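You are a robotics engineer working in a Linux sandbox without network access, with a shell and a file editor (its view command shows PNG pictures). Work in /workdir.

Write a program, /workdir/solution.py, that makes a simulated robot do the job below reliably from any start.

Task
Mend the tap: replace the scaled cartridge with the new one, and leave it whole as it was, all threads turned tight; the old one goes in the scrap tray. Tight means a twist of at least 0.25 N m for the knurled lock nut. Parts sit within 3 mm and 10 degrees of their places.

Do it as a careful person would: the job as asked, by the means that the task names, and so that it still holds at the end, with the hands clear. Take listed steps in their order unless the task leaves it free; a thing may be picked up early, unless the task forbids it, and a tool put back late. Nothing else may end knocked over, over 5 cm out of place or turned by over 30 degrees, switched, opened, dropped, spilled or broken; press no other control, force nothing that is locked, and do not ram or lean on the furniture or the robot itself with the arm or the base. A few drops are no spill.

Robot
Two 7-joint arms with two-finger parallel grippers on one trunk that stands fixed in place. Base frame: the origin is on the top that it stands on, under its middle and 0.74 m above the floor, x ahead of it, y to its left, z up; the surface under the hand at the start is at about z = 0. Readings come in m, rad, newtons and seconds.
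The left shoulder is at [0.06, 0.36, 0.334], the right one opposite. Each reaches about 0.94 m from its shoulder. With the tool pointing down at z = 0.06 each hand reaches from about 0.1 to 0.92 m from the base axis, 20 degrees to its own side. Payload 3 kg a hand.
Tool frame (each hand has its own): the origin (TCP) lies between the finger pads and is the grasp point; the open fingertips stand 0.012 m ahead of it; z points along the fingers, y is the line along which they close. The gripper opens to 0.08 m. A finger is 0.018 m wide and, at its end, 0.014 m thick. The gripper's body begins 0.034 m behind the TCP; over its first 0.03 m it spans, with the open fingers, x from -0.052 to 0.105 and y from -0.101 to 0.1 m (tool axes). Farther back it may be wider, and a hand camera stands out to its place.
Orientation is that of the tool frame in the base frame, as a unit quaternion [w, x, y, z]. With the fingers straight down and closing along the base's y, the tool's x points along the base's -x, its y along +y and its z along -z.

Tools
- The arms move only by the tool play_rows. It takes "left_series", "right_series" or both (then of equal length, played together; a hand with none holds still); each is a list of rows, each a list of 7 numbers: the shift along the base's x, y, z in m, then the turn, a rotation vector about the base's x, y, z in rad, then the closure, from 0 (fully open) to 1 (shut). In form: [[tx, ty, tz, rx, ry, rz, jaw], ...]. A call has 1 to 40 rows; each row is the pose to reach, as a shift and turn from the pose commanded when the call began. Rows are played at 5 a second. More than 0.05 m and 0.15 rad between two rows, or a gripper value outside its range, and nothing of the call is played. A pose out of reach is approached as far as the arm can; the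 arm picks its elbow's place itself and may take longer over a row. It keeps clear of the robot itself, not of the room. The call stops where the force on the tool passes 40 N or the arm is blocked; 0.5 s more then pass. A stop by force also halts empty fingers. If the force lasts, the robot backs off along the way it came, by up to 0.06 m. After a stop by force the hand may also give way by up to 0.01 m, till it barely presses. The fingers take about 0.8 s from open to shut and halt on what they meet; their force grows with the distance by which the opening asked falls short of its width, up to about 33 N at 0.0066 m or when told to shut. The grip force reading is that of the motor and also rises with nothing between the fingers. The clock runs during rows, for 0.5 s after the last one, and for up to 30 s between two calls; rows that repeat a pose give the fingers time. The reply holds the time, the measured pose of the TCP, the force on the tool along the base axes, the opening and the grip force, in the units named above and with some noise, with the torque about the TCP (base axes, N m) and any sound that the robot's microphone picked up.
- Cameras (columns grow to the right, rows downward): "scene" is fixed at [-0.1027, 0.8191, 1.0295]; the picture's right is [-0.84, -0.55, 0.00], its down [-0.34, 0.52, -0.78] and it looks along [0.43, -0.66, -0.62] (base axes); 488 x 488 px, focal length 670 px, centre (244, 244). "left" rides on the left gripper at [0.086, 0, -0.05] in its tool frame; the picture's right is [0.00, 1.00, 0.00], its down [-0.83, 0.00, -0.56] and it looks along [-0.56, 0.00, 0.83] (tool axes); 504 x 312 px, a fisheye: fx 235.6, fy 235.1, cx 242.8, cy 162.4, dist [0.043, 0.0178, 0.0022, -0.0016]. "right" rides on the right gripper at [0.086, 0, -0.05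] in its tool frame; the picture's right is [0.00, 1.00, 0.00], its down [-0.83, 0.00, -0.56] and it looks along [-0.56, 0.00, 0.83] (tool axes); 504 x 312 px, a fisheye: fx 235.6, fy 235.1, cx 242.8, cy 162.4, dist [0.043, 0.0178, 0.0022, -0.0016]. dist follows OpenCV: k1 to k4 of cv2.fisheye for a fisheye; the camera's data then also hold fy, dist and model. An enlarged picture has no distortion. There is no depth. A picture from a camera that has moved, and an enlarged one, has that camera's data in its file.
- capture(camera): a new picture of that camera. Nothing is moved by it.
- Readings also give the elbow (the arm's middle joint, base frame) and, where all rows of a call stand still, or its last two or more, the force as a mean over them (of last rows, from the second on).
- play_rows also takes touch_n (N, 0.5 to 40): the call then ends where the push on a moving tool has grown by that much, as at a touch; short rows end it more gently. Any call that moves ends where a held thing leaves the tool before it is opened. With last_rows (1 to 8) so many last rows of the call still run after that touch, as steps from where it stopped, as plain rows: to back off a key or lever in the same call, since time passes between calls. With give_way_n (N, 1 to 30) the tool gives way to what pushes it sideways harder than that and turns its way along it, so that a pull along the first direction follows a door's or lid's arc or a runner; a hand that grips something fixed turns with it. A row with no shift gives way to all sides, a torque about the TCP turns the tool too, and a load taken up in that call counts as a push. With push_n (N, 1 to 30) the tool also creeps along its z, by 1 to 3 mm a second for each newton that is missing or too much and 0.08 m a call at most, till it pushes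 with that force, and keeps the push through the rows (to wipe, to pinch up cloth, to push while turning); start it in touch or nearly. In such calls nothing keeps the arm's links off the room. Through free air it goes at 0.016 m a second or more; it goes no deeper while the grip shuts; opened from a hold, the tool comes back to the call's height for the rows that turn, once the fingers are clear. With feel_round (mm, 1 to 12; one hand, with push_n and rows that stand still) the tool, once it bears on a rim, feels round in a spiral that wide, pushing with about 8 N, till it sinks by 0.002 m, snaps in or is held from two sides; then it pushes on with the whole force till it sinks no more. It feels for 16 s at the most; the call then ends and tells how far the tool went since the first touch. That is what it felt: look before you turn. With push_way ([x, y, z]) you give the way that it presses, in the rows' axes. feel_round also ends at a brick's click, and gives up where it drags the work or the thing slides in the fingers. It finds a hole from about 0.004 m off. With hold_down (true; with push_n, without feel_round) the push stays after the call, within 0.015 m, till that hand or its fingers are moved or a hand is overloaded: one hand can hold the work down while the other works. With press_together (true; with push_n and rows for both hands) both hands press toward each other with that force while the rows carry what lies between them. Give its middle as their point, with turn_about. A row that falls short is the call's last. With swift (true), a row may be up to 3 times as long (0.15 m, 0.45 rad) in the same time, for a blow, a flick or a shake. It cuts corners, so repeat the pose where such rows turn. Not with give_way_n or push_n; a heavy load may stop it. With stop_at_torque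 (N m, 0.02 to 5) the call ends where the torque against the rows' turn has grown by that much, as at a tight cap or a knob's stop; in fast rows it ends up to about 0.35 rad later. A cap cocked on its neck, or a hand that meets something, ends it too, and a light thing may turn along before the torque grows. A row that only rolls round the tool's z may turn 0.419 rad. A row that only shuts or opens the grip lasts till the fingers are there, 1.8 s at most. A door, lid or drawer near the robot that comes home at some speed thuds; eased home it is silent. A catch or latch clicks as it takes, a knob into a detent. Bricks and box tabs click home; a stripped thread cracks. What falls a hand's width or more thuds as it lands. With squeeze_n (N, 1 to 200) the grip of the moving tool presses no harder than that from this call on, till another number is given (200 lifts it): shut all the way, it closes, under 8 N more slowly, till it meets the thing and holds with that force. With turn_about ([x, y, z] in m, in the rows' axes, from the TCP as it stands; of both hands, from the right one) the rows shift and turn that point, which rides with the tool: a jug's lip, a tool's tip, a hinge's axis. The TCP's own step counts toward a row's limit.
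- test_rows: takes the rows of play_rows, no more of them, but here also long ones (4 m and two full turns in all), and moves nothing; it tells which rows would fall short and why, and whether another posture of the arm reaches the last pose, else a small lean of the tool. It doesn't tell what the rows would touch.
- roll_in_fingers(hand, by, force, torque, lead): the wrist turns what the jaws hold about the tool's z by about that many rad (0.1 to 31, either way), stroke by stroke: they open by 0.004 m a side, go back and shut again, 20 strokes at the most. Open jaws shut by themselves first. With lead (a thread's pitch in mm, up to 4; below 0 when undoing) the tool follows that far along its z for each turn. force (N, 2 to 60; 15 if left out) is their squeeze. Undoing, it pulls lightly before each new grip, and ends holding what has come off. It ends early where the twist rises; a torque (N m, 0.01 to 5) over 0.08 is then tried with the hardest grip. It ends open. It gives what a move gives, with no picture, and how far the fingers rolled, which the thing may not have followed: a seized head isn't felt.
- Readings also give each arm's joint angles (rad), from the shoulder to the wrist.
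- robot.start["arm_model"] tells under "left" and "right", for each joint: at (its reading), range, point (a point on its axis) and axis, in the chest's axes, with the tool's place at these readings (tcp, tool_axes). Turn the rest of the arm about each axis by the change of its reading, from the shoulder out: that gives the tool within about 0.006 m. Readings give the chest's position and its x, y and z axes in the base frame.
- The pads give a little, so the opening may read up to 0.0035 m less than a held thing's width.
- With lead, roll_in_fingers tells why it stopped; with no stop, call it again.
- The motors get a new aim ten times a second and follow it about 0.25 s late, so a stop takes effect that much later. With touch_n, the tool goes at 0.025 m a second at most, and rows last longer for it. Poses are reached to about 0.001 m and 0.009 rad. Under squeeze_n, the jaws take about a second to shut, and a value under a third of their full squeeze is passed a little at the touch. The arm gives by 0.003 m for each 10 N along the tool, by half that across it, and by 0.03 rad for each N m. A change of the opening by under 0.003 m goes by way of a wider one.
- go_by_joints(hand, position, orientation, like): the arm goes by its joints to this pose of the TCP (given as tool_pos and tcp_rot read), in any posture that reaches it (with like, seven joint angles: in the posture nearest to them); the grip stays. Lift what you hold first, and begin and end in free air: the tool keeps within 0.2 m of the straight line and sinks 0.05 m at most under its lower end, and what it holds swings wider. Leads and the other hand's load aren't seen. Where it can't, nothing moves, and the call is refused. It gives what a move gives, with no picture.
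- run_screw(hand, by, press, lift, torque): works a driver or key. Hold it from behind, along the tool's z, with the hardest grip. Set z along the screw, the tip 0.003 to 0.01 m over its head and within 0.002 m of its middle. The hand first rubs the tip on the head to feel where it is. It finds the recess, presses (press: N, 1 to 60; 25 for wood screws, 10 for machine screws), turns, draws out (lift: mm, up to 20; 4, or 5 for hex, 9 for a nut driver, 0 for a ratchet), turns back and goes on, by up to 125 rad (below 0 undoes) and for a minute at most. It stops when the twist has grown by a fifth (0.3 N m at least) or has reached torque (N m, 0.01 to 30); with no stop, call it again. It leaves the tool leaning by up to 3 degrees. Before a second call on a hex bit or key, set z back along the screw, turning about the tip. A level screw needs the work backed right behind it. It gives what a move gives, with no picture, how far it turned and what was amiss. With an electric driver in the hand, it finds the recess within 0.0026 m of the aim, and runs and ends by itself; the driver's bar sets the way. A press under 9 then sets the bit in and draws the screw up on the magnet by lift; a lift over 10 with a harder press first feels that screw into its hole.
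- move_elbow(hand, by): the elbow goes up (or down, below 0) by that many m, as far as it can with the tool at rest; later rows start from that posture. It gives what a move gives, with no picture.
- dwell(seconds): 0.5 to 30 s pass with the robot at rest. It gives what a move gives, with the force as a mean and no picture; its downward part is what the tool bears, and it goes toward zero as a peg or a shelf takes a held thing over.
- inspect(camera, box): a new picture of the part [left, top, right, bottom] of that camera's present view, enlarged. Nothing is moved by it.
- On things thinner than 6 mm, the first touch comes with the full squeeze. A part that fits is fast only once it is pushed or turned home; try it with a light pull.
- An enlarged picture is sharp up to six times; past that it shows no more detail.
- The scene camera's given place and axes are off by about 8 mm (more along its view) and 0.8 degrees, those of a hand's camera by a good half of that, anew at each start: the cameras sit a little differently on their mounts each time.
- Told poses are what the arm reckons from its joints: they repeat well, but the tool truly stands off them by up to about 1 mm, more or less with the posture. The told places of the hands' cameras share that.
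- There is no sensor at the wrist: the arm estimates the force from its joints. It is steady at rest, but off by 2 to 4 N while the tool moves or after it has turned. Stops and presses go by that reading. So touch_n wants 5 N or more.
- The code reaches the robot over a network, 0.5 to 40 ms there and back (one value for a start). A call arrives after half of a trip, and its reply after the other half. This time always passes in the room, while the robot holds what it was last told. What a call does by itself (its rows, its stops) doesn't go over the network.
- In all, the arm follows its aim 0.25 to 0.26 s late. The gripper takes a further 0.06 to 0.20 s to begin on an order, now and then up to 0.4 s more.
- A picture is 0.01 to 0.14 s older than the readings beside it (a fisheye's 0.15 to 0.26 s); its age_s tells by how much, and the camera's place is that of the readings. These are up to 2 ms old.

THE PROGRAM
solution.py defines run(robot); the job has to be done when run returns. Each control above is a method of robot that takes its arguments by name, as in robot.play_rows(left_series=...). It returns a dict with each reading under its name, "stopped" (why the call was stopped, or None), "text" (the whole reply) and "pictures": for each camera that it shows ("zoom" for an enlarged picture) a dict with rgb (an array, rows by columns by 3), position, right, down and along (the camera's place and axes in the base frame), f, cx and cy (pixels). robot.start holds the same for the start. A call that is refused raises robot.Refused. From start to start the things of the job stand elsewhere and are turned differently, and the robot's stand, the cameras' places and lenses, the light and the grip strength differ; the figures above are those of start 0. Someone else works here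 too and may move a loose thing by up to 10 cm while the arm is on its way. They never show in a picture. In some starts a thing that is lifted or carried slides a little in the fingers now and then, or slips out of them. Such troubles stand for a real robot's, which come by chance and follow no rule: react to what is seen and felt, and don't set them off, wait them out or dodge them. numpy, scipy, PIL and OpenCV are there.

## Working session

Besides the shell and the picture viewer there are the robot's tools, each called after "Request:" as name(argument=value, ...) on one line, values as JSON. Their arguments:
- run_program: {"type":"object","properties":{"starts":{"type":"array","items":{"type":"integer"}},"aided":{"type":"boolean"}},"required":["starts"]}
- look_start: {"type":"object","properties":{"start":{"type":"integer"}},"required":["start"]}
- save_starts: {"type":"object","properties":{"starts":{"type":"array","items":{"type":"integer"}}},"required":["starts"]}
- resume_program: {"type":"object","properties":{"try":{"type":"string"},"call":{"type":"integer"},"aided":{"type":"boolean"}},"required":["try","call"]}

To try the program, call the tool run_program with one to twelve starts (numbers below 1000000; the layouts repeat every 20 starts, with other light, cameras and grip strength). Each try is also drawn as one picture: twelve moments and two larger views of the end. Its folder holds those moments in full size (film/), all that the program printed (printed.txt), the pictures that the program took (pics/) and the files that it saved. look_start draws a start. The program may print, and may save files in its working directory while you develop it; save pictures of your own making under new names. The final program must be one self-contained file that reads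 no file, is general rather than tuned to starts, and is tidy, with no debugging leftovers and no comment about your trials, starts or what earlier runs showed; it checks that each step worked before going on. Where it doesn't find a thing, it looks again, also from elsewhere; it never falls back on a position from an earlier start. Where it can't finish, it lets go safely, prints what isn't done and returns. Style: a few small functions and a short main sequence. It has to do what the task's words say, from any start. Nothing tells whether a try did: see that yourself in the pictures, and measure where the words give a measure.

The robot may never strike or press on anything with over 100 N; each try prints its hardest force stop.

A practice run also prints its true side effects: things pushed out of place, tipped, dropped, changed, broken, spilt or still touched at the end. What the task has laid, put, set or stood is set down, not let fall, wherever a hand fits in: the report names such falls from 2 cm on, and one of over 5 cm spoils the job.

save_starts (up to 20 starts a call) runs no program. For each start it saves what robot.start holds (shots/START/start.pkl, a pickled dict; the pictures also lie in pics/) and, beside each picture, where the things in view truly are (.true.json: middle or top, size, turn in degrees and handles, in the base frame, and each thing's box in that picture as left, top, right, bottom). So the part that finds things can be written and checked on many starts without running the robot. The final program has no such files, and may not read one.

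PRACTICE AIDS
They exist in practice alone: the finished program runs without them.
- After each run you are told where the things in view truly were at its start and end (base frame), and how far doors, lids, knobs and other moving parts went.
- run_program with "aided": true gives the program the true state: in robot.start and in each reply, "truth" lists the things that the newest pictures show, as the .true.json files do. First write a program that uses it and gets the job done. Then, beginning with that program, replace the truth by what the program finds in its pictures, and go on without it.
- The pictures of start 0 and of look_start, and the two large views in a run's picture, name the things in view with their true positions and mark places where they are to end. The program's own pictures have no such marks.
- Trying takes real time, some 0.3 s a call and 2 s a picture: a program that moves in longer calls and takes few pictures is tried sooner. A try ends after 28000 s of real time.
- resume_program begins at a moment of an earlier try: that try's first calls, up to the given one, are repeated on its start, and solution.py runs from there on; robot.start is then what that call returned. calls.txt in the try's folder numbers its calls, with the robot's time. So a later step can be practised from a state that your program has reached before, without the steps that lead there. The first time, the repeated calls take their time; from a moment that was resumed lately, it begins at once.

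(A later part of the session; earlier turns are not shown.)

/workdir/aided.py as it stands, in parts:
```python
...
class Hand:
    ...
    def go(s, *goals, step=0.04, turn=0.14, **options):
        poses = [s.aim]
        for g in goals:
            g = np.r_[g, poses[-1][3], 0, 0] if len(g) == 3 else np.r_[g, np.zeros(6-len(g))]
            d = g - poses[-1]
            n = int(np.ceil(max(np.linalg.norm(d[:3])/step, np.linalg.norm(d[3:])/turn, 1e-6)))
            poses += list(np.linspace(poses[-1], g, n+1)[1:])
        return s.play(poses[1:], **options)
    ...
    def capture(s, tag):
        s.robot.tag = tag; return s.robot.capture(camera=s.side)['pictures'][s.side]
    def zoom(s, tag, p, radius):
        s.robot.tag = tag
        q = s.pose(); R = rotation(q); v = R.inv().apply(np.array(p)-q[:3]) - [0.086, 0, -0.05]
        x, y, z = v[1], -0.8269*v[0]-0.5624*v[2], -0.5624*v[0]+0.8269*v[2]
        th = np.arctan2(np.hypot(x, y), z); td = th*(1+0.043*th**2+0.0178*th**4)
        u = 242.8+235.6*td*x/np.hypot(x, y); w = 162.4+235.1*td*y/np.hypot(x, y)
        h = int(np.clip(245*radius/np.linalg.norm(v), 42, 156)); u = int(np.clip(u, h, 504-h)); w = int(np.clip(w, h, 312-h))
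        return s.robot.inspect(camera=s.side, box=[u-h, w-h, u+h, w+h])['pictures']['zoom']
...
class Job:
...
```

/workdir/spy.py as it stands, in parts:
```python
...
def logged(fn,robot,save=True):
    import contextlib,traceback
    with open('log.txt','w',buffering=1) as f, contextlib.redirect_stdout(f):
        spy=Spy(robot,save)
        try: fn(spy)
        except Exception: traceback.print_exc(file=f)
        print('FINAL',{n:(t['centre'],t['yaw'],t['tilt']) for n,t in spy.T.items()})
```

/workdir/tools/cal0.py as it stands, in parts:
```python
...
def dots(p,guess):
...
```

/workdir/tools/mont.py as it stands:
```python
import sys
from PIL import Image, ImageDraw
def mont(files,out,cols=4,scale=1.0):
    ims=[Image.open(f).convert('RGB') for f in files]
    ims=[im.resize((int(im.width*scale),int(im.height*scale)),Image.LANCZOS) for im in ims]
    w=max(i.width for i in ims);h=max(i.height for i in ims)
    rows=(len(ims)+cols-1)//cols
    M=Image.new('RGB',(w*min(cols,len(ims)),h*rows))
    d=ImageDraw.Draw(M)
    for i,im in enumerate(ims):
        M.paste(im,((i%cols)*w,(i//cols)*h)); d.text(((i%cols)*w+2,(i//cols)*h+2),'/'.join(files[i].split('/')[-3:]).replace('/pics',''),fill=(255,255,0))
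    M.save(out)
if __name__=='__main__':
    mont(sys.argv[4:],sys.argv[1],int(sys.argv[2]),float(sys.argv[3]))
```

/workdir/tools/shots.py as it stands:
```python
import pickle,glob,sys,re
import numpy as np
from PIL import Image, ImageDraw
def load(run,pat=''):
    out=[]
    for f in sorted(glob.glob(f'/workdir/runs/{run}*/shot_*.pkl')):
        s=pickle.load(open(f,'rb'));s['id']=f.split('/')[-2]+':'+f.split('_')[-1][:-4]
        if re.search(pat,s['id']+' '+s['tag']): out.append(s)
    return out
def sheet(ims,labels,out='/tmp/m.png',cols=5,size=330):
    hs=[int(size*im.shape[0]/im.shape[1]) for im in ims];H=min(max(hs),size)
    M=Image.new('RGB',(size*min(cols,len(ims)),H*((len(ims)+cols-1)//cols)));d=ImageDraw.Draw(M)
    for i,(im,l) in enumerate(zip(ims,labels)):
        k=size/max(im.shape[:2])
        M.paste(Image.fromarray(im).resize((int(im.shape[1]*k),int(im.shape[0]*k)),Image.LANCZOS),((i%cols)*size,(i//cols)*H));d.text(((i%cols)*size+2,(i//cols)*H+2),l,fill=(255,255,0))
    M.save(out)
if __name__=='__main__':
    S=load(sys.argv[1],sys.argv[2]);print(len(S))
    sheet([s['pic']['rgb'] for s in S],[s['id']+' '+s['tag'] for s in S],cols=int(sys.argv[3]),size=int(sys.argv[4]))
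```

```bash
cd /workdir && cat > /tmp/c1.py <<'EOF'
import sys;sys.path.insert(0,'/workdir/tools')
from cal0 import *
for name in ['013_start0','017_start16','017_start4','017_start18']:
    S=[s for s in load(name,'calib') if s['id'].startswith(name+':')]
    side='left' if name in('013_start0',) else 'right'
    tap=np.array([*S[0]['truth']['dome cover']['centre'][:2],0]);G=tap+np.array([[-.009,.005,.153],[-.009,-.005,.153]])
    U,sc=zip(*[dots(s['pic'],G) for s in S])
    if name=='013_start0':
      for s in S:
        p=s['pic'];R=Rot.from_quat(s['read'][side+'_tcp_rot'],scalar_first=True)
        print(R.inv().apply(np.array(p['position'])-s['read'][side+'_tool_pos'])*1000,R.inv().apply(p['along'])*100,R.inv().apply(p['right'])*100,{k:v for k,v in p.items() if k not in('rgb','position','right','down','along')},p['rgb'].shape)
    def res(x,idx):
        o=[]
        for i in idx:
            s,u=S[i],U[i]
            p=s['pic'];A=np.array([p['right'],p['down'],p['along']])
            v=Rot.from_rotvec(x[3:6]).apply((x[6:12].reshape(2,3)-p['position'])@A.T-x[:3])
            n=v[:,:2]/v[:,2:]
            o.append((np.array([p['cx'],p['cy']])+p['f']*(n*(1+x[12])+x[13:15])-u-.5)/p['f']*v[:,2:]*1000)
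        return np.ravel(o)
    f=least_squares(res,np.r_[np.zeros(6),G.ravel(),0,0,0],x_scale=.001,args=(range(len(S)),))
    D=f.x[6:12].reshape(2,3)-tap
    print(name,'t',f.x[:3]*1000,'r',np.degrees(f.x[3:6]),'mid',D.mean(0)*1000,'d',(D[0]-D[1])*1000,f.x[12:]*100);print(f.fun.reshape(-1,4)[:,:2].T)
EOF
python /tmp/c1.py
```

```text
[ 86.81  -0.44 -52.32] [-56.23   0.19  82.7 ] [  0.08 100.    -0.18] {'f': 1341.1, 'cx': 250.4, 'cy': 517.8, 'age_s': 0.248} (504, 504, 3)
[ 86.71  -0.33 -52.55] [-56.26   0.04  82.68] [  0.06 100.     0.  ] {'f': 1023.5, 'cx': 255.5, 'cy': 123.1, 'age_s': 0.246} (504, 504, 3)
[ 85.48  -0.44 -52.24] [-56.19  -0.01  82.72] [  0.12 100.     0.08] {'f': 1004.5, 'cx': 250.8, 'cy': 125.3, 'age_s': 0.253} (504, 504, 3)
[ 85.8    0.76 -52.47] [-56.17  -0.05  82.72] [  0.08 100.     0.12] {'f': 1004.5, 'cx': 255.5, 'cy': 129.7, 'age_s': 0.226} (504, 504, 3)
[ 86.9   -0.36 -52.4 ] [-56.15   0.11  82.74] [ -0.03 100.    -0.15] {'f': 868.4, 'cx': 640.8, 'cy': 85.4, 'age_s': 0.243} (504, 504, 3)
[ 86.7   -0.32 -52.3 ] [-56.18   0.03  82.73] [ -0.02 100.    -0.05] {'f': 889.2, 'cx': -141.8, 'cy': 87.0, 'age_s': 0.251} (504, 504, 3)
[ 86.91  -0.48 -52.73] [-56.22   0.23  82.7 ] [  0.15 100.    -0.18] {'f': 642.5, 'cx': 261.5, 'cy': 496.5, 'age_s': 0.249} (504, 504, 3)
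[ 87.68  -0.32 -51.86] [-56.06  -0.01  82.82] [  0.09 100.     0.07] {'f': 982.0, 'cx': 250.8, 'cy': -61.0, 'age_s': 0.249} (504, 504, 3)
[ 86.7   -0.49 -52.9 ] [-56.16   0.11  82.73] [  0.14 100.    -0.04] {'f': 744.8, 'cx': 254.9, 'cy': -33.9, 'age_s': 0.239} (504, 504, 3)
013_start0 t [-2.93 -7.65  7.15] r [-2.22 -6.2   1.92] mid [-10.85  -1.21 155.06] d [-0.5  10.55  0.27] [-9.66  7.7  -6.85]
[[-0.35  0.88 -0.49  0.38  0.28 -0.3  -0.43  0.04  0.34]
 [ 0.18  0.41  0.21 -0.02 -0.68  0.12  0.32 -0.16  0.15]]
017_start16 t [-3.94 -4.18  8.36] r [-4.33 -3.16  1.21] mid [ -9.05  -0.36 152.14] d [-0.21 10.26  0.19] [-11.5    4.18  -7.45]
[[-0.29 -0.45  0.45 -0.18  0.16 -0.07  0.16  0.63 -0.15]
 [ 0.13 -0.56 -0.2  -0.03  0.44  0.54  0.08 -0.03 -0.18]]
017_start4 t [-6.26 -8.33  9.2 ] r [-2.51 -2.62  1.35] mid [-10.03  -0.19 152.1 ] d [-0.38 10.27  0.28] [-11.57   2.6   -5.28]
[[-0.11 -0.29 -0.02  0.03  0.02 -0.26 -0.31  0.    1.07]
 [-0.04  0.92 -0.15  0.12 -0.73 -0.15 -0.08 -0.11  0.26]]
017_start18 t [ 0.13  2.14 -3.  ] r [-3.37 -0.69  0.66] mid [ -7.85  -0.58 155.71] d [-0.07  9.98 -0.04] [ 5.46  1.33 -3.25]
[[ 0.04  0.41 -0.03  0.2   0.12 -0.07 -0.31 -0.49  0.13]
 [-0.03  0.17  0.5  -0.21 -0.18 -0.31 -0.04 -0.04  0.19]]
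```

```bash
cd /workdir && cat > /tmp/c1.py <<'EOF'
import sys;sys.path.insert(0,'/workdir/tools')
from cal0 import *
for run in sorted(glob.glob('/workdir/runs/017*'))+['/workdir/runs/013_start0']:
    name=run.split('/')[-1]
    S=[s for s in load(name,'calib') if s['id'].startswith(name+':')]
    side='left' if 'left' in open(run+('/log.txt' if '017' in run else '/printed.txt')).readline() else 'right'
    o=[]
    for s in S:
        p=s['pic'];R=Rot.from_quat(s['read'][side+'_tcp_rot'],scalar_first=True)
        o.append((np.array(p['position'])-s['read'][side+'_tool_pos']-R.apply([.086,0,-.05]))*1000)
    print(name,side,np.mean([s['pic']['age_s'] for s in S]).round(3),np.mean(o,0),np.std(o,0))
EOF
python /tmp/c1.py; sed -n 1,30p runs/013_start0/calls.txt
```

```text
017_start11 left 0.183 [-0.25  0.88  2.79] [0.2  0.18 0.16]
017_start12 left 0.184 [ 0.49 -0.32  2.16] [0.13 0.15 0.19]
017_start15 left 0.171 [-0.65  0.27  2.02] [0.25 0.14 0.17]
017_start16 right 0.21 [ 0.02 -0.5   1.2 ] [0.17 0.22 0.15]
017_start18 right 0.208 [ 0.54 -0.32  1.28] [0.38 0.25 0.19]
017_start3 left 0.19 [ 0.33 -0.54  2.4 ] [0.16 0.18 0.17]
017_start4 right 0.208 [-0.08  0.36  1.01] [0.22 0.17 0.14]
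017_start5 left 0.18 [-0.4  -0.71  2.26] [0.18 0.2  0.17]
017_start6 right 0.168 [-0.54  0.29  1.14] [0.16 0.15 0.1 ]
017_start7 left 0.22 [-0.77 -0.46  1.85] [0.52 0.39 0.28]
013_start0 left 0.245 [-0.66 -0.44  2.48] [0.21 0.13 0.2 ]
1 3.7 s play_rows
2 5.6 s play_rows
3 5.7 s capture
4 8.9 s play_rows
5 8.9 s capture
6 10.6 s play_rows
7 10.7 s inspect
8 11.8 s play_rows
9 11.8 s inspect
10 14.8 s play_rows
11 14.8 s inspect
12 17.5 s play_rows
13 17.5 s inspect
14 22.7 s play_rows
15 22.7 s inspect
16 23.8 s play_rows
17 23.9 s inspect
18 24.8 s play_rows
19 24.8 s inspect
20 26.2 s play_rows
21 26.2 s inspect
22 27.6 s play_rows
23 27.6 s inspect
24 28.8 s play_rows
25 28.8 s inspect
26 29.9 s play_rows
27 31.6 s play_rows
28 32.5 s play_rows
29 32.5 s inspect
30 35.7 s play_rows
```

```bash
cd /workdir && cat > /tmp/c1.py <<'EOF'
import sys;sys.path.insert(0,'/workdir/tools')
from cal0 import *
for name in ['013_start0','017_start16','017_start4','017_start18','017_start6','017_start7']:
    S=[s for s in load(name,'calib') if s['id'].startswith(name+':')]
    tap=np.array([*S[0]['truth']['dome cover']['centre'][:2],0]);G=tap+np.array([[-.009,.005,.153],[-.009,-.005,.153]])
    U,sc=zip(*[dots(s['pic'],G) for s in S])
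    def res(x,idx):
        o=[]
        for i in idx:
            s,u=S[i],U[i]
            p=s['pic'];A=Rot.from_rotvec(x[12:15]).apply(np.array([p['right'],p['down'],p['along']]))
            v=Rot.from_rotvec(x[3:6]).apply((x[6:12].reshape(2,3)-p['position'])@A.T-x[:3])
            n=v[:,:2]/v[:,2:]
            o.append((np.array([p['cx'],p['cy']])+p['f']*n-u-.5)/p['f']*v[:,2:]*1000)
        return np.ravel(o)
    f=least_squares(res,np.r_[np.zeros(6),G.ravel(),0,0,0],x_scale=.001,args=(range(len(S)),))
    D=f.x[6:12].reshape(2,3)-tap
    print(name,'t',f.x[:3]*1000,'r',np.degrees(f.x[3:6]),'mid',D.mean(0)*1000,'d',(D[0]-D[1])*1000,np.degrees(f.x[12:]));print(f.fun.reshape(-1,4).T)
EOF
python /tmp/c1.py
```

```text
013_start0 t [-3.5  -3.01 -3.48] r [ 0.65 -1.69  1.39] mid [ -9.44  -1.96 157.8 ] d [-0.39 10.44 -0.07] [-0.37 -0.24  0.29]
[[-1.22  0.29  0.    0.08  1.33  1.23 -1.15 -0.04 -0.28]
 [-0.29  1.11  0.09  0.05 -1.29  1.43 -0.21 -0.04 -0.74]
 [-1.44  0.1   0.04 -0.13  1.08  1.46 -1.23  0.03 -0.15]
 [-0.3   1.08 -0.05 -0.05 -1.34  1.47 -0.28  0.07 -0.7 ]]
017_start16 t [-4.12  0.12 -5.12] r [-0.95 -0.89  1.61] mid [ -8.33  -0.28 154.2 ] d [-0.11 10.15 -0.01] [ 0.16 -0.02 -0.59]
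[[-0.53 -0.64  0.03  0.05  0.81  1.07 -0.18  0.01 -0.48]
 [-0.28  0.1  -0.02 -0.01  0.52  1.32 -0.18  0.01 -1.47]
 [-0.67 -0.65 -0.04 -0.06  0.86  1.1  -0.05 -0.04 -0.6 ]
 [-0.32  0.11  0.    0.03  0.54  1.27 -0.19  0.02 -1.47]]
017_start4 t [-6.74 -4.82 -4.99] r [-0.22 -1.06  1.24] mid [-10.11  -0.25 154.04] d [-0.34 10.16  0.15] [0.06 0.27 0.13]
[[-0.2  -0.47 -0.23  0.17  0.13  0.5  -0.7  -0.04  0.87]
 [-0.36  1.65  0.07  0.06 -0.83  0.45 -0.1  -0.08 -0.93]
 [-0.32 -0.68  0.23 -0.19  0.18  0.51 -0.6   0.08  0.75]
 [-0.28  1.67 -0.13 -0.03 -0.83  0.47 -0.03  0.1  -0.87]]
017_start18 t [ 1.12 -0.45  3.71] r [-1.01  1.12  0.16] mid [ -8.22   0.43 154.49] d [-0.17 10.07  0.05] [ 0.6  -0.01  1.14]
[[-0.16  0.22  0.03  0.09  0.53 -0.32 -0.11 -0.03 -0.03]
 [-0.03  0.22 -0.   -0.07 -0.21  0.03 -0.61  0.02  0.6 ]
 [-0.17  0.16 -0.05 -0.07  0.59 -0.39 -0.09  0.03 -0.22]
 [ 0.04  0.2   0.03  0.07 -0.22  0.02 -0.56 -0.02  0.49]]
017_start6 t [3.69 4.76 0.7 ] r [0.15 0.79 0.05] mid [ -9.73   0.95 152.28] d [-0.17 10.13  0.03] [0.61 0.07 0.62]
[[-0.03 -0.11 -0.01  0.11 -0.43  0.68 -0.07  0.    0.07]
 [-0.17 -0.16  0.02 -0.04  0.44  0.57  0.49  0.03 -1.21]
 [-0.1  -0.17 -0.03 -0.08 -0.36  0.65 -0.07  0.03 -0.06]
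 [-0.12 -0.16 -0.02  0.06  0.4   0.57  0.55  0.   -1.24]]
017_start7 t [2.31 6.52 2.9 ] r [-0.17 -1.18 -0.09] mid [ -9.56  -1.28 155.38] d [-0.   10.15 -0.02] [-0.32 -0.14 -0.22]
[[-0.24  0.19  0.03  0.07  0.09  0.47 -0.11 -0.02 -0.29]
 [ 0.06  0.29  0.02  0.03 -0.69 -0.41  0.37 -0.03  0.39]
 [-0.3   0.13 -0.   -0.09  0.    0.53 -0.09  0.02 -0.38]
 [ 0.06  0.29 -0.01 -0.02 -0.73 -0.36  0.37  0.01  0.36]]
```

```bash
cd /workdir && cat > solution.py <<'EOF'
import sys; sys.path.insert(0,'/workdir')
from spy import logged
import aided, numpy as np
def exp(robot):
    J=aided.Job(robot,True);h=J.h
    for dx, dy, z, yaw, pitch in [(0, 0, .3, 0, 0), (0, 0, .2, 0, 0), (0, 0, .2, 1.6, 0), (0, 0, .2, 3.14, 0), (0, .05, .19, 0, 0), (0, -.05, .19, 0, 0), (.06, 0, .19, 0, 0), (0, 0, .19, 0, .5), (0, 0, .165, 0, 0)]:
        h.go([*(J.tap+[dx, dy]), z, yaw*(1 if h.side == 'right' else -1), pitch]); h.zoom('calibA', [*J.tap, .151], .03)
        h.reply=robot.dwell(seconds=.5);h.zoom('calibB', [*J.tap, .151], .03)
        h.reply=robot.dwell(seconds=1);h.zoom('calibC', [*J.tap, .151], .03)
        h.zoom('calibD', [*(J.tap+[0,.02]), .151], .04)
        h.capture('calibF')
def run(robot): logged(exp,robot)
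EOF
```

```text
(no output)
```

Request:
run_program(starts=[0,4], aided=true)

```text
start 0: the program ran to its end; ended at 47 s after 73 calls; force stops 0; side effects: none; picture: runs/018_start0/film.png
truly, at the start (base frame, m): new cartridge middle [0.208, -0.03, 0.037], turned -42.0 degrees; tap lever middle [0.299, 0.05, 0.14], turned -90.0 degrees; dome cover middle [0.325, 0.05, 0.1], turned -90.0 degrees; scrap top [0.186, -0.169, 0.004], turned -23.0 degrees; leaflet middle [0.559, -0.004, 0.133], turned -92.0 degrees; tool box lid middle [0.614, 0.57, 0.167], turned to -0.0 degrees (shut 0.0, open 105.0)
truly, at the end (base frame, m): new cartridge middle [0.208, -0.03, 0.037], turned -42.0 degrees; tap lever middle [0.299, 0.05, 0.14], turned -90.0 degrees; dome cover middle [0.325, 0.05, 0.1], turned -90.0 degrees; scrap top [0.186, -0.169, 0.004], turned -23.0 degrees; leaflet middle [0.559, -0.004, 0.133], turned -92.0 degrees; scrap tray middle [0.186, -0.169, 0.015], turned -23.0 degrees
truly, parts that move: tool box lid turns from 0 (shut) to 105 (open) degrees: -0 at the start, -0 to -0 on the way, -0 at the end

start 4: the program ran to its end; ended at 44 s after 73 calls; force stops 0; side effects: none; picture: runs/018_start4/film.png
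truly, at the start (base frame, m): new cartridge middle [0.249, 0.078, 0.037], turned 5.0 degrees; tap lever middle [0.349, 0.1, 0.14], turned -90.0 degrees; dome cover middle [0.375, 0.1, 0.1], turned -90.0 degrees; scrap top [0.367, -0.142, 0.004], turned 153.0 degrees; tool box lid middle [0.664, 0.62, 0.167], turned to -0.0 degrees (shut 0.0, open 105.0); leaflet middle [0.631, 0.128, 0.133], turned -76.0 degrees; scrap tray middle [0.367, -0.142, 0.015], turned 153.0 degrees; tool box middle [0.665, 0.62, 0.062], turned -87.0 degrees
truly, at the end (base frame, m): new cartridge middle [0.249, 0.078, 0.037], turned 5.0 degrees; tap lever middle [0.349, 0.1, 0.14], turned -90.0 degrees; dome cover middle [0.375, 0.1, 0.1], turned -90.0 degrees; scrap top [0.367, -0.142, 0.004], turned 153.0 degrees; leaflet middle [0.631, 0.128, 0.133], turned -76.0 degrees; scrap tray middle [0.367, -0.142, 0.015], turned 153.0 degrees; tool box lid middle [0.664, 0.62, 0.167], turned to -0.0 degrees (shut 0.0, open 105.0)
truly, parts that move: tool box lid turns from 0 (shut) to 105 (open) degrees: -0 at the start, -0 to -0 on the way, -0 at the end
```

```bash
cd /workdir && cat > /tmp/c1.py <<'EOF'
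import sys;sys.path.insert(0,'/workdir/tools')
from cal0 import *
for name,side in [('018_start0','left'),('018_start4','right')]:
  N={}
  for tag in 'ABCD':
    S=[s for s in load(name,'calib'+tag) if s['id'].startswith(name+':')]
    tap=np.array([*S[0]['truth']['dome cover']['centre'][:2],0]);G=tap+np.array([[-.009,.005,.153],[-.009,-.005,.153]])
    U,sc=zip(*[dots(s['pic'],G) for s in S])
    N[tag]=np.array([(u[0]+.5-[s['pic']['cx'],s['pic']['cy']])/s['pic']['f'] for s,u in zip(S,U)])
    def res(x,idx):
        o=[]
        for i in idx:
            s,u=S[i],U[i]
            p=s['pic'];A=np.array([p['right'],p['down'],p['along']])
            v=Rot.from_rotvec(x[3:6]).apply((x[6:12].reshape(2,3)-p['position'])@A.T-x[:3])
            n=v[:,:2]/v[:,2:]
            o.append((np.array([p['cx'],p['cy']])+p['f']*n-u-.5)/p['f']*v[:,2:]*1000)
        return np.ravel(o)
    f=least_squares(res,np.r_[np.zeros(6),G.ravel()],x_scale=.001,args=(range(len(S)),))
    D=f.x[6:12].reshape(2,3)-tap
    print(name,tag,'t',f.x[:3]*1000,'r',np.degrees(f.x[3:6]),'mid',D.mean(0)*1000,'d',(D[0]-D[1])*1000);print(f.fun.reshape(-1,4).T[:2])
  for t in 'ABD': print(t,((N[t]-N['C'])*1000).T)
EOF
python /tmp/c1.py
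```

```text
018_start0 A t [-0.29 -3.42  0.1 ] r [ 0.52 -0.65  0.67] mid [ -9.73  -0.86 155.73] d [-0.15 10.26 -0.04]
[[-0.43  0.58 -0.29  0.16  0.8   0.26 -0.65 -0.5   0.33]
 [-0.05  0.49  0.32 -0.32 -0.61  0.64 -0.37 -0.02 -0.01]]
018_start0 B t [ 1.91 -1.69  3.72] r [-0.28  0.33 -0.2 ] mid [ -9.66  -0.49 155.15] d [ 0.   10.02 -0.  ]
[[ 0.02  0.22 -0.09  0.2  -0.07 -0.1  -0.01  0.02  0.02]
 [ 0.05 -0.05 -0.12  0.01 -0.06 -0.09  0.03  0.01  0.22]]
018_start0 C t [ 1.91 -1.8   3.76] r [-0.23  0.34 -0.19] mid [ -9.68  -0.5  155.1 ] d [ 0.   10.02 -0.  ]
[[ 0.04  0.22 -0.09  0.21 -0.09 -0.12  0.01  0.02  0.03]
 [ 0.05 -0.08 -0.13  0.01 -0.03 -0.09  0.04  0.01  0.22]]
018_start0 D t [ 1.87 -1.92  3.85] r [-0.21  0.33 -0.19] mid [ -9.68  -0.52 155.02] d [ 0.   10.02 -0.  ]
[[ 0.06  0.26 -0.08  0.23 -0.12 -0.14  0.01  0.    0.05]
 [ 0.05 -0.04 -0.11  0.01 -0.03 -0.12  0.04  0.01  0.21]]
A [[ -1.58  -6.58   0.48  -0.29   0.38 -19.16  15.73  -4.04  -5.62]
 [  1.03  -5.88  -1.33  -0.38  -0.55  -7.32  23.5   -9.06  -1.64]]
B [[-0.03 -0.07  0.06 -0.04  0.08 -0.   -0.02  0.06  0.24]
 [-0.13 -0.28  0.02  0.03 -0.17 -0.19 -0.15  0.13 -0.09]]
D [[-0.19 -0.39  0.09  0.1   0.22  0.21  0.11  0.19 -0.14]
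 [-0.21 -0.24  0.03  0.06  0.11  0.23  0.06  0.32  0.36]]
018_start4 A t [-5.34 -5.99 -5.92] r [ 0.95 -0.44  1.63] mid [ -9.41  -0.17 156.34] d [-0.27 10.16  0.07]
[[-0.63 -0.91  0.38  0.02  0.27  1.5  -0.45 -0.02  0.21]
 [ 0.05 -0.02  0.11 -0.37 -0.8   0.64  0.68  0.02 -0.38]]
018_start4 B t [-4.51 -4.54 -2.2 ] r [-0.23 -0.25  0.41] mid [ -9.13  -0.14 153.8 ] d [-0.07 10.    0.03]
[[-0.07  0.02 -0.27  0.24 -0.01 -0.04 -0.04  0.19 -0.06]
 [-0.06 -0.02  0.3  -0.01 -0.19 -0.06 -0.06 -0.02  0.07]]
018_start4 C t [-4.46 -4.38 -2.21] r [-0.27 -0.26  0.4 ] mid [ -9.09  -0.06 153.89] d [ 0.   10.03  0.03]
[[-0.07  0.04  0.06  0.14 -0.   -0.01 -0.05  0.22 -0.03]
 [ 0.01 -0.01  0.05 -0.07 -0.16  0.01  0.02  0.01  0.13]]
018_start4 D t [-4.49 -4.43 -2.14] r [-0.24 -0.28  0.4 ] mid [ -9.07  -0.06 153.87] d [-0.   10.05  0.03]
[[-0.04  0.04  0.08  0.22  0.01 -0.01 -0.03  0.2   0.01]
 [ 0.02 -0.03  0.06 -0.1  -0.15 -0.01  0.02  0.01  0.15]]
A [[  8.2    7.13  -0.19  -0.41  -6.31 -18.95  20.85  -2.27  -5.24]
 [ -5.76  -0.82  -0.41   0.5    1.41   0.5   12.44 -12.68   3.36]]
B [[-0.01  0.05  3.63  0.39  0.04  0.16 -0.32  0.05  0.06]
 [-0.08 -0.3  -2.32 -0.13 -0.11  0.5  -0.39  0.19  0.36]]
D [[-0.24  0.16 -0.35 -0.82 -0.14  0.13  0.02  0.3  -0.23]
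 [-0.19  0.16 -0.08  0.05  0.06  0.24 -0.02  0.16  0.  ]]
```

```bash
cd /workdir
python tools/shots.py 017 'survey' 4 420; cp /tmp/m.png /tmp/m1.png; python tools/shots.py 01[37] 'table:' 7 240
```

```text
20
34
```

View /tmp/m1.png

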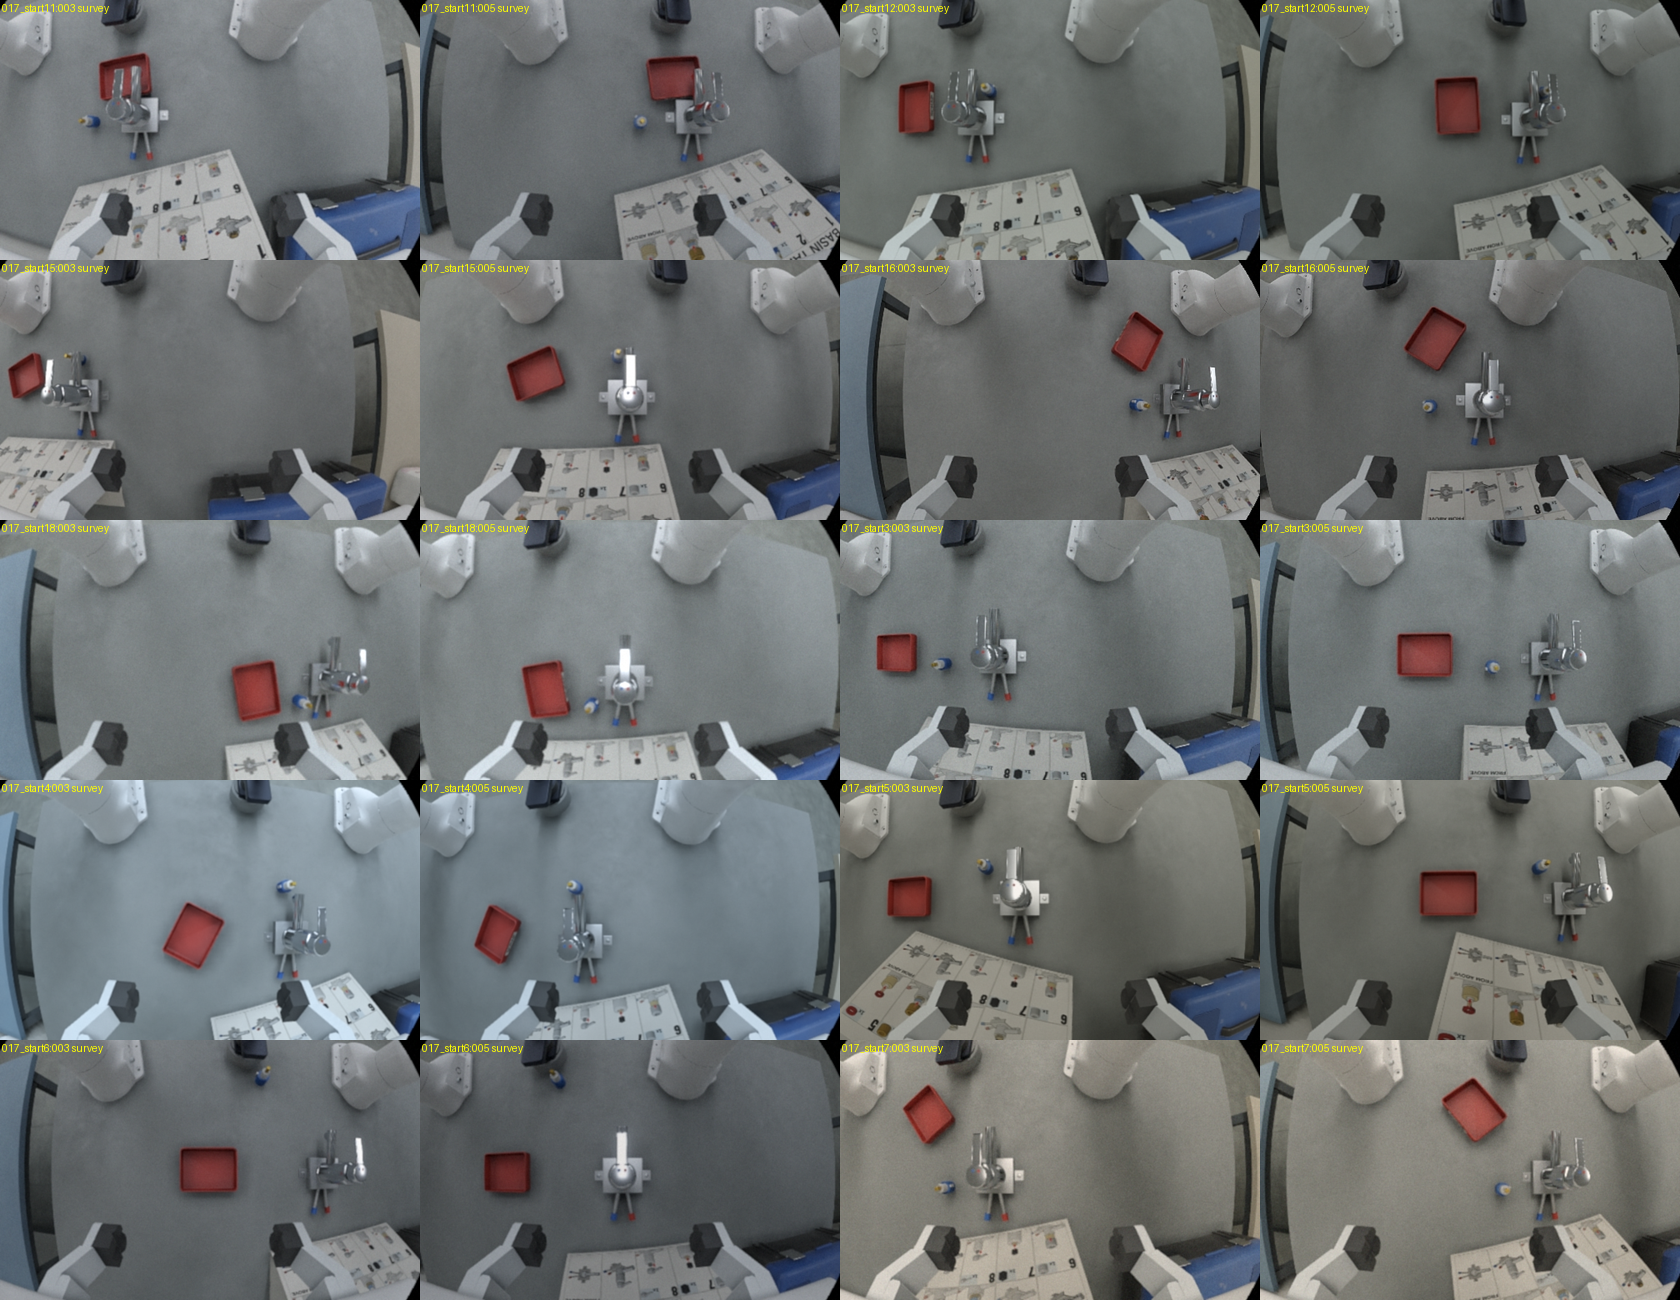

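View /tmp/m.png

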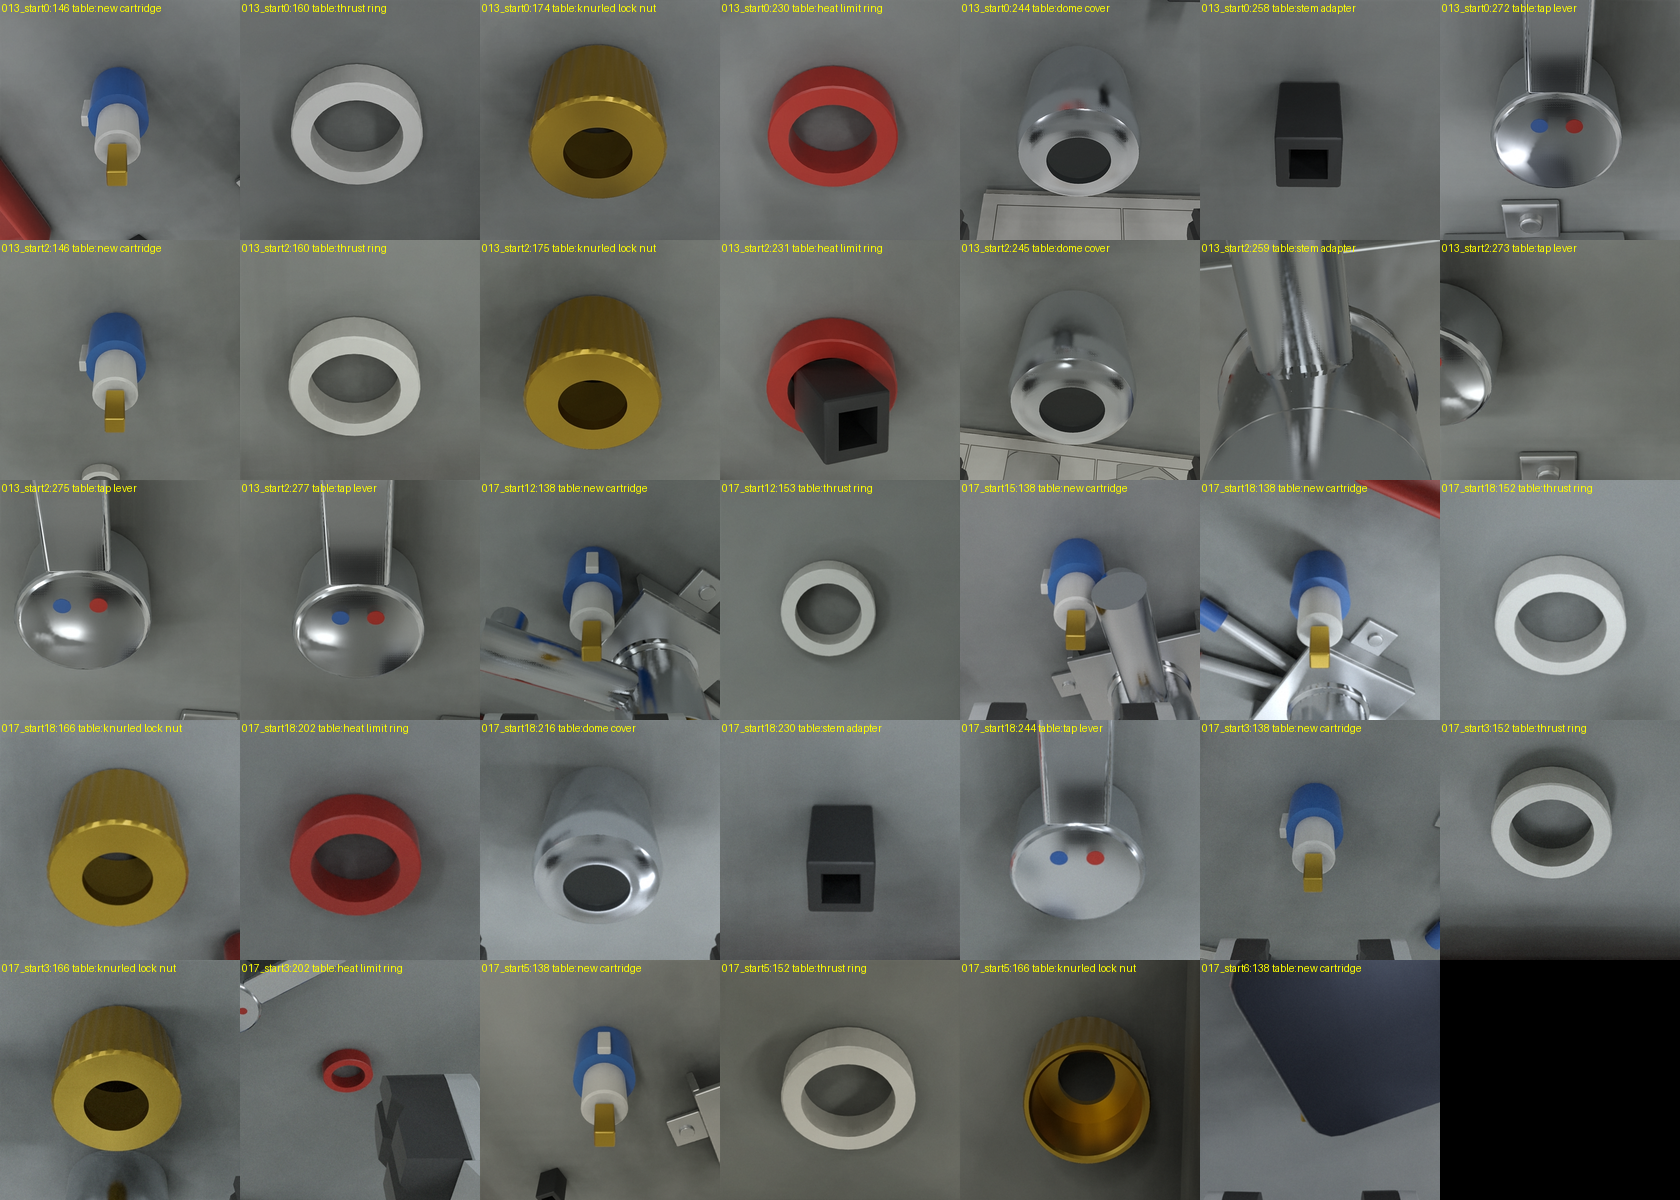

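```bash
cd /workdir && python tools/shots.py 017_start18 'hand:|target:|done:' 7 240
```

```text
35
```

View /tmp/m.png

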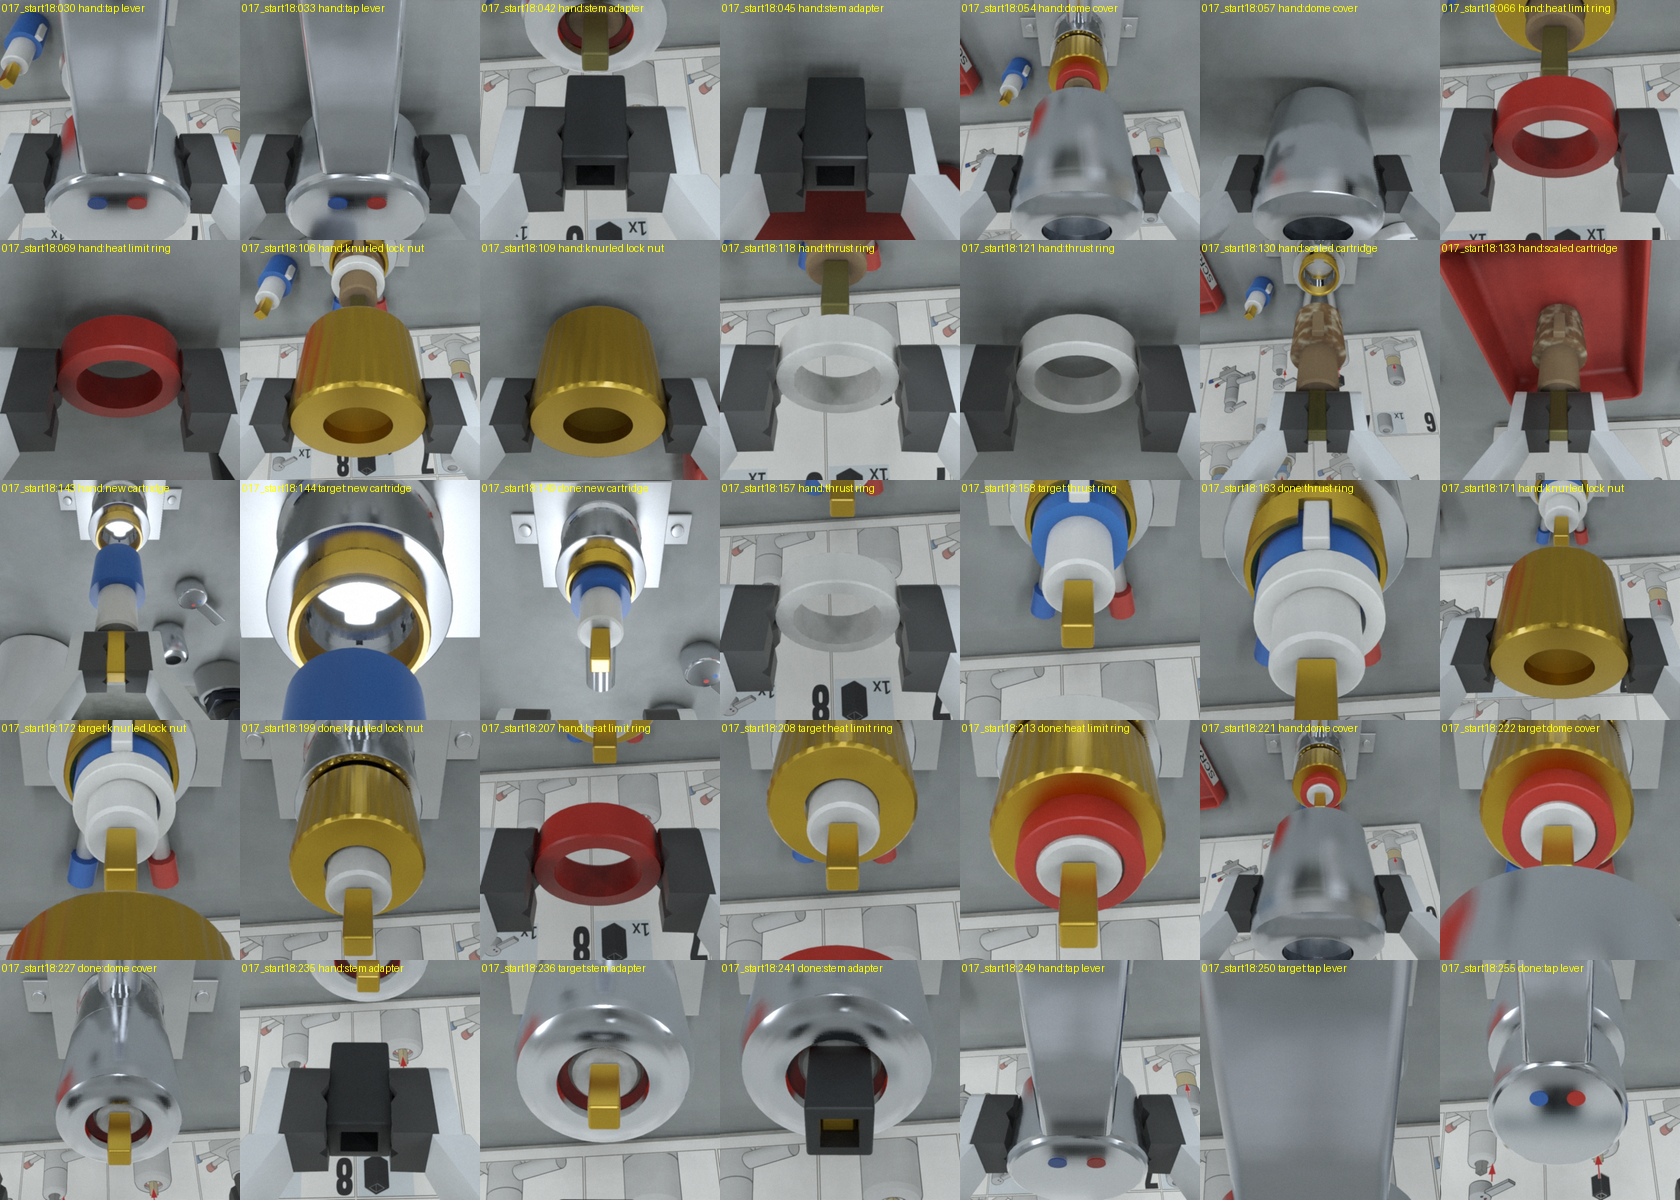

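```bash
cd /workdir && python tools/mont.py /tmp/m2.png 3 1.0 shots/6/pics/000_scene.png shots/6/pics/000_left.png shots/6/pics/000_right.png; ls runs/017_start6/film
```

```text
00_0s.png
01_13s.png
02_34s.png
03_46s.png
04_64s.png
05_75s.png
06_98s.png
07_112s.png
08_140s.png
09_163s.png
10_194s.png
11_211s.png
```

View /tmp/m2.png

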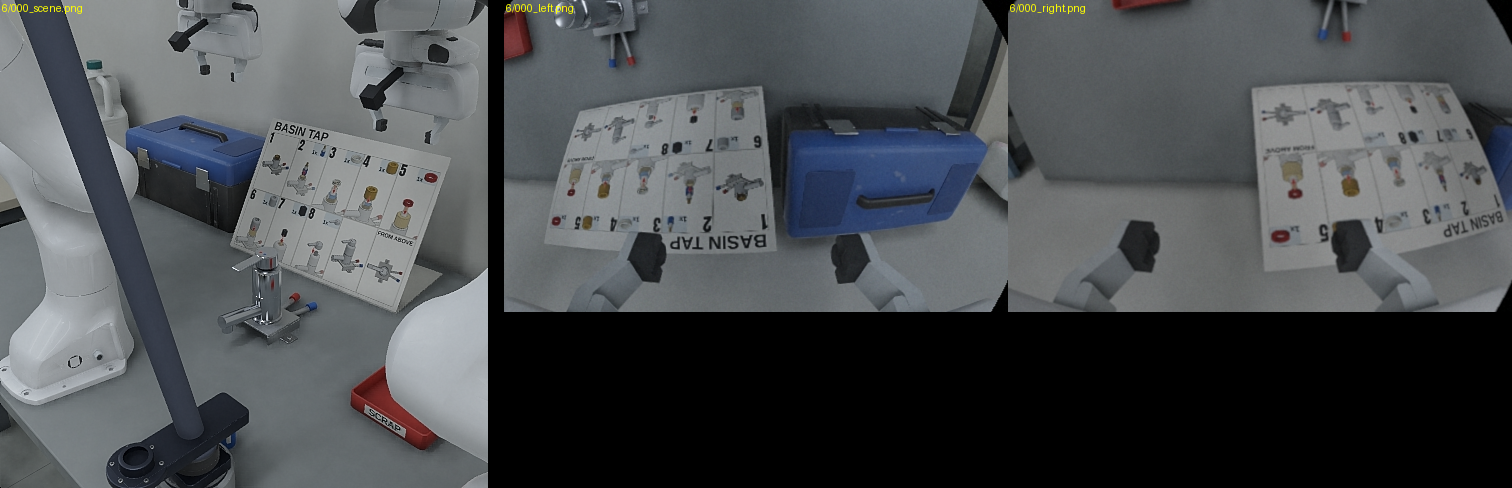

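```bash
cd /workdir && python - <<'EOF'
import json,glob,numpy as np
for k in range(20):
    c=json.load(open(f'shots/{k}/pics/000_scene.json'))
    T={}
    for f in glob.glob(f'shots/{k}/pics/*.true.json'):
        t=json.load(open(f)); t=t.get('things',t) if isinstance(t,dict) else t
        for x in t: T[x['name']]=x
    tap=np.array(T['dome cover']['centre'][:2]) if 'dome cover' in T else None
    nc=T.get('new cartridge',{}); tr=T.get('scrap tray',T.get('scrap',{}))
    print(k,np.round(c['position'],2),tap,'cart',nc.get('centre'),np.round(np.array(nc['centre'][:2])-tap,3) if nc else None,nc.get('yaw'),'tray',tr.get('centre',tr.get('top')),tr.get('yaw'),'leaf',np.round(np.array(T['leaflet']['centre'][:2])-tap,3),T['leaflet']['yaw'])
EOF
python tools/mont.py /tmp/m2.png 3 1.1 shots/{0,1,2,3,4,5}/pics/000_scene.png
```

```text
0 [-0.1   0.82  1.03] [0.325 0.05 ] cart [0.208, -0.03, 0.037] [-0.117 -0.08 ] -42.0 tray [0.186, -0.169, 0.004] -23.0 leaf [ 0.234 -0.054] -92.0
1 [-0.15 -0.24  0.83] [0.375 0.15 ] cart [0.449, 0.026, 0.037] [ 0.074 -0.124] -134.0 tray [0.284, -0.076, 0.015] 127.0 leaf [ 0.247 -0.082] -96.0
2 [-0.26 -0.37  0.84] [0.375 0.1  ] cart [0.153, -0.087, 0.037] [-0.222 -0.187] -29.0 tray [0.365, -0.2, 0.015] -90.0 leaf [0.241 0.013] -102.0
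3 [0.19 0.69 0.67] [0.325 0.1  ] cart [0.344, -0.043, 0.037] [ 0.019 -0.143] 15.0 tray [0.315, -0.2, 0.015] -90.0 leaf [ 0.274 -0.003] -94.0
4 [ 0.14 -0.58  0.69] [0.375 0.1  ] cart [0.249, 0.078, 0.037] [-0.126 -0.022] 5.0 tray [0.367, -0.142, 0.015] 153.0 leaf [0.256 0.028] -76.0
5 [-0.32 -0.24  0.85] [0.275 0.15 ] cart [0.199, 0.069, 0.037] [-0.076 -0.081] -115.0 tray [0.265, -0.15, 0.004] -90.0 leaf [ 0.226 -0.104] -105.0
6 [-0.33 -0.45  0.64] [0.325 0.2  ] cart [0.082, 0.037, 0.037] [-0.243 -0.163] -24.0 tray [0.315, -0.1, 0.015] -90.0 leaf [0.275 0.077] -85.0
7 [-0.24 -1.7   1.26] [0.325 0.1  ] cart [0.352, -0.019, 0.037] [ 0.027 -0.119] -163.0 tray [0.163, -0.084, 0.004] 38.0 leaf [ 0.241 -0.016] -78.0
8 [ 0.11 -0.67  0.66] [0.325 0.1  ] cart [0.24, -0.082, 0.037] [-0.085 -0.182] 103.0 tray [0.315, -0.2, 0.015] -90.0 leaf [ 0.284 -0.052] -86.0
9 [-0.11  0.81  1.03] [0.375 0.2  ] cart [0.364, 0.067, 0.037] [-0.011 -0.133] 151.0 tray [0.365, -0.1, 0.015] -90.0 leaf [ 0.266 -0.05 ] -96.0
10 [0.14 0.92 0.98] [0.375 0.15 ] cart [0.354, -0.041, 0.037] [-0.021 -0.191] -146.0 tray [0.365, -0.15, 0.015] -90.0 leaf [0.259 0.004] -104.0
11 [-0.06 -0.05  1.01] [0.275 0.05 ] cart [0.288, -0.081, 0.037] [ 0.013 -0.131] -49.0 tray [0.179, 0.006, 0.004] 97.0 leaf [0.229 0.036] -75.0
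12 [ 0.05 -0.12  1.04] [0.275 0.05 ] cart [0.21, 0.083, 0.037] [-0.065  0.033] -148.0 tray [0.243, -0.123, 0.015] -177.0 leaf [0.259 0.042] -78.0
13 [-0.31 -0.47  1.17] [0.375 0.15 ] cart [0.17, 0.09, 0.037] [-0.205 -0.06 ] -61.0 tray [0.365, -0.15, 0.015] -90.0 leaf [0.262 0.075] -87.0
14 [0.02 1.1  0.82] [0.375 0.15 ] cart [0.272, 0.109, 0.037] [-0.103 -0.041] 78.0 tray [0.309, -0.113, 0.004] 0.0 leaf [ 0.219 -0.07 ] -99.0
15 [ 0.08 -0.87  0.61] [ 0.325 -0.1  ] cart [0.23, -0.123, 0.037] [-0.095 -0.023] -17.0 tray [0.269, -0.325, 0.015] -70.0 leaf [ 0.223 -0.123] -86.0
16 [-0.07 -0.38  0.62] [0.325 0.25 ] cart [0.338, 0.123, 0.037] [ 0.013 -0.127] -35.0 tray [0.176, 0.133, 0.004] -32.0 leaf [0.264 0.077] -87.0
17 [-0.31 -0.28  0.76] [0.325 0.1  ] cart [0.379, -0.026, 0.037] [ 0.054 -0.126] -23.0 tray [0.211, -0.054, 0.004] -75.0 leaf [0.243 0.065] -105.0
18 [-0.07  0.6   0.75] [0.375 0.2  ] cart [0.428, 0.124, 0.037] [ 0.053 -0.076] -148.0 tray [0.397, 0.008, 0.015] -170.0 leaf [ 0.244 -0.045] -85.0
19 [0.01 0.76 0.61] [0.375 0.15 ] cart [0.401, 0.282, 0.037] [0.026 0.132] -147.0 tray [0.365, -0.15, 0.015] -90.0 leaf [0.276 0.018] -92.0
```

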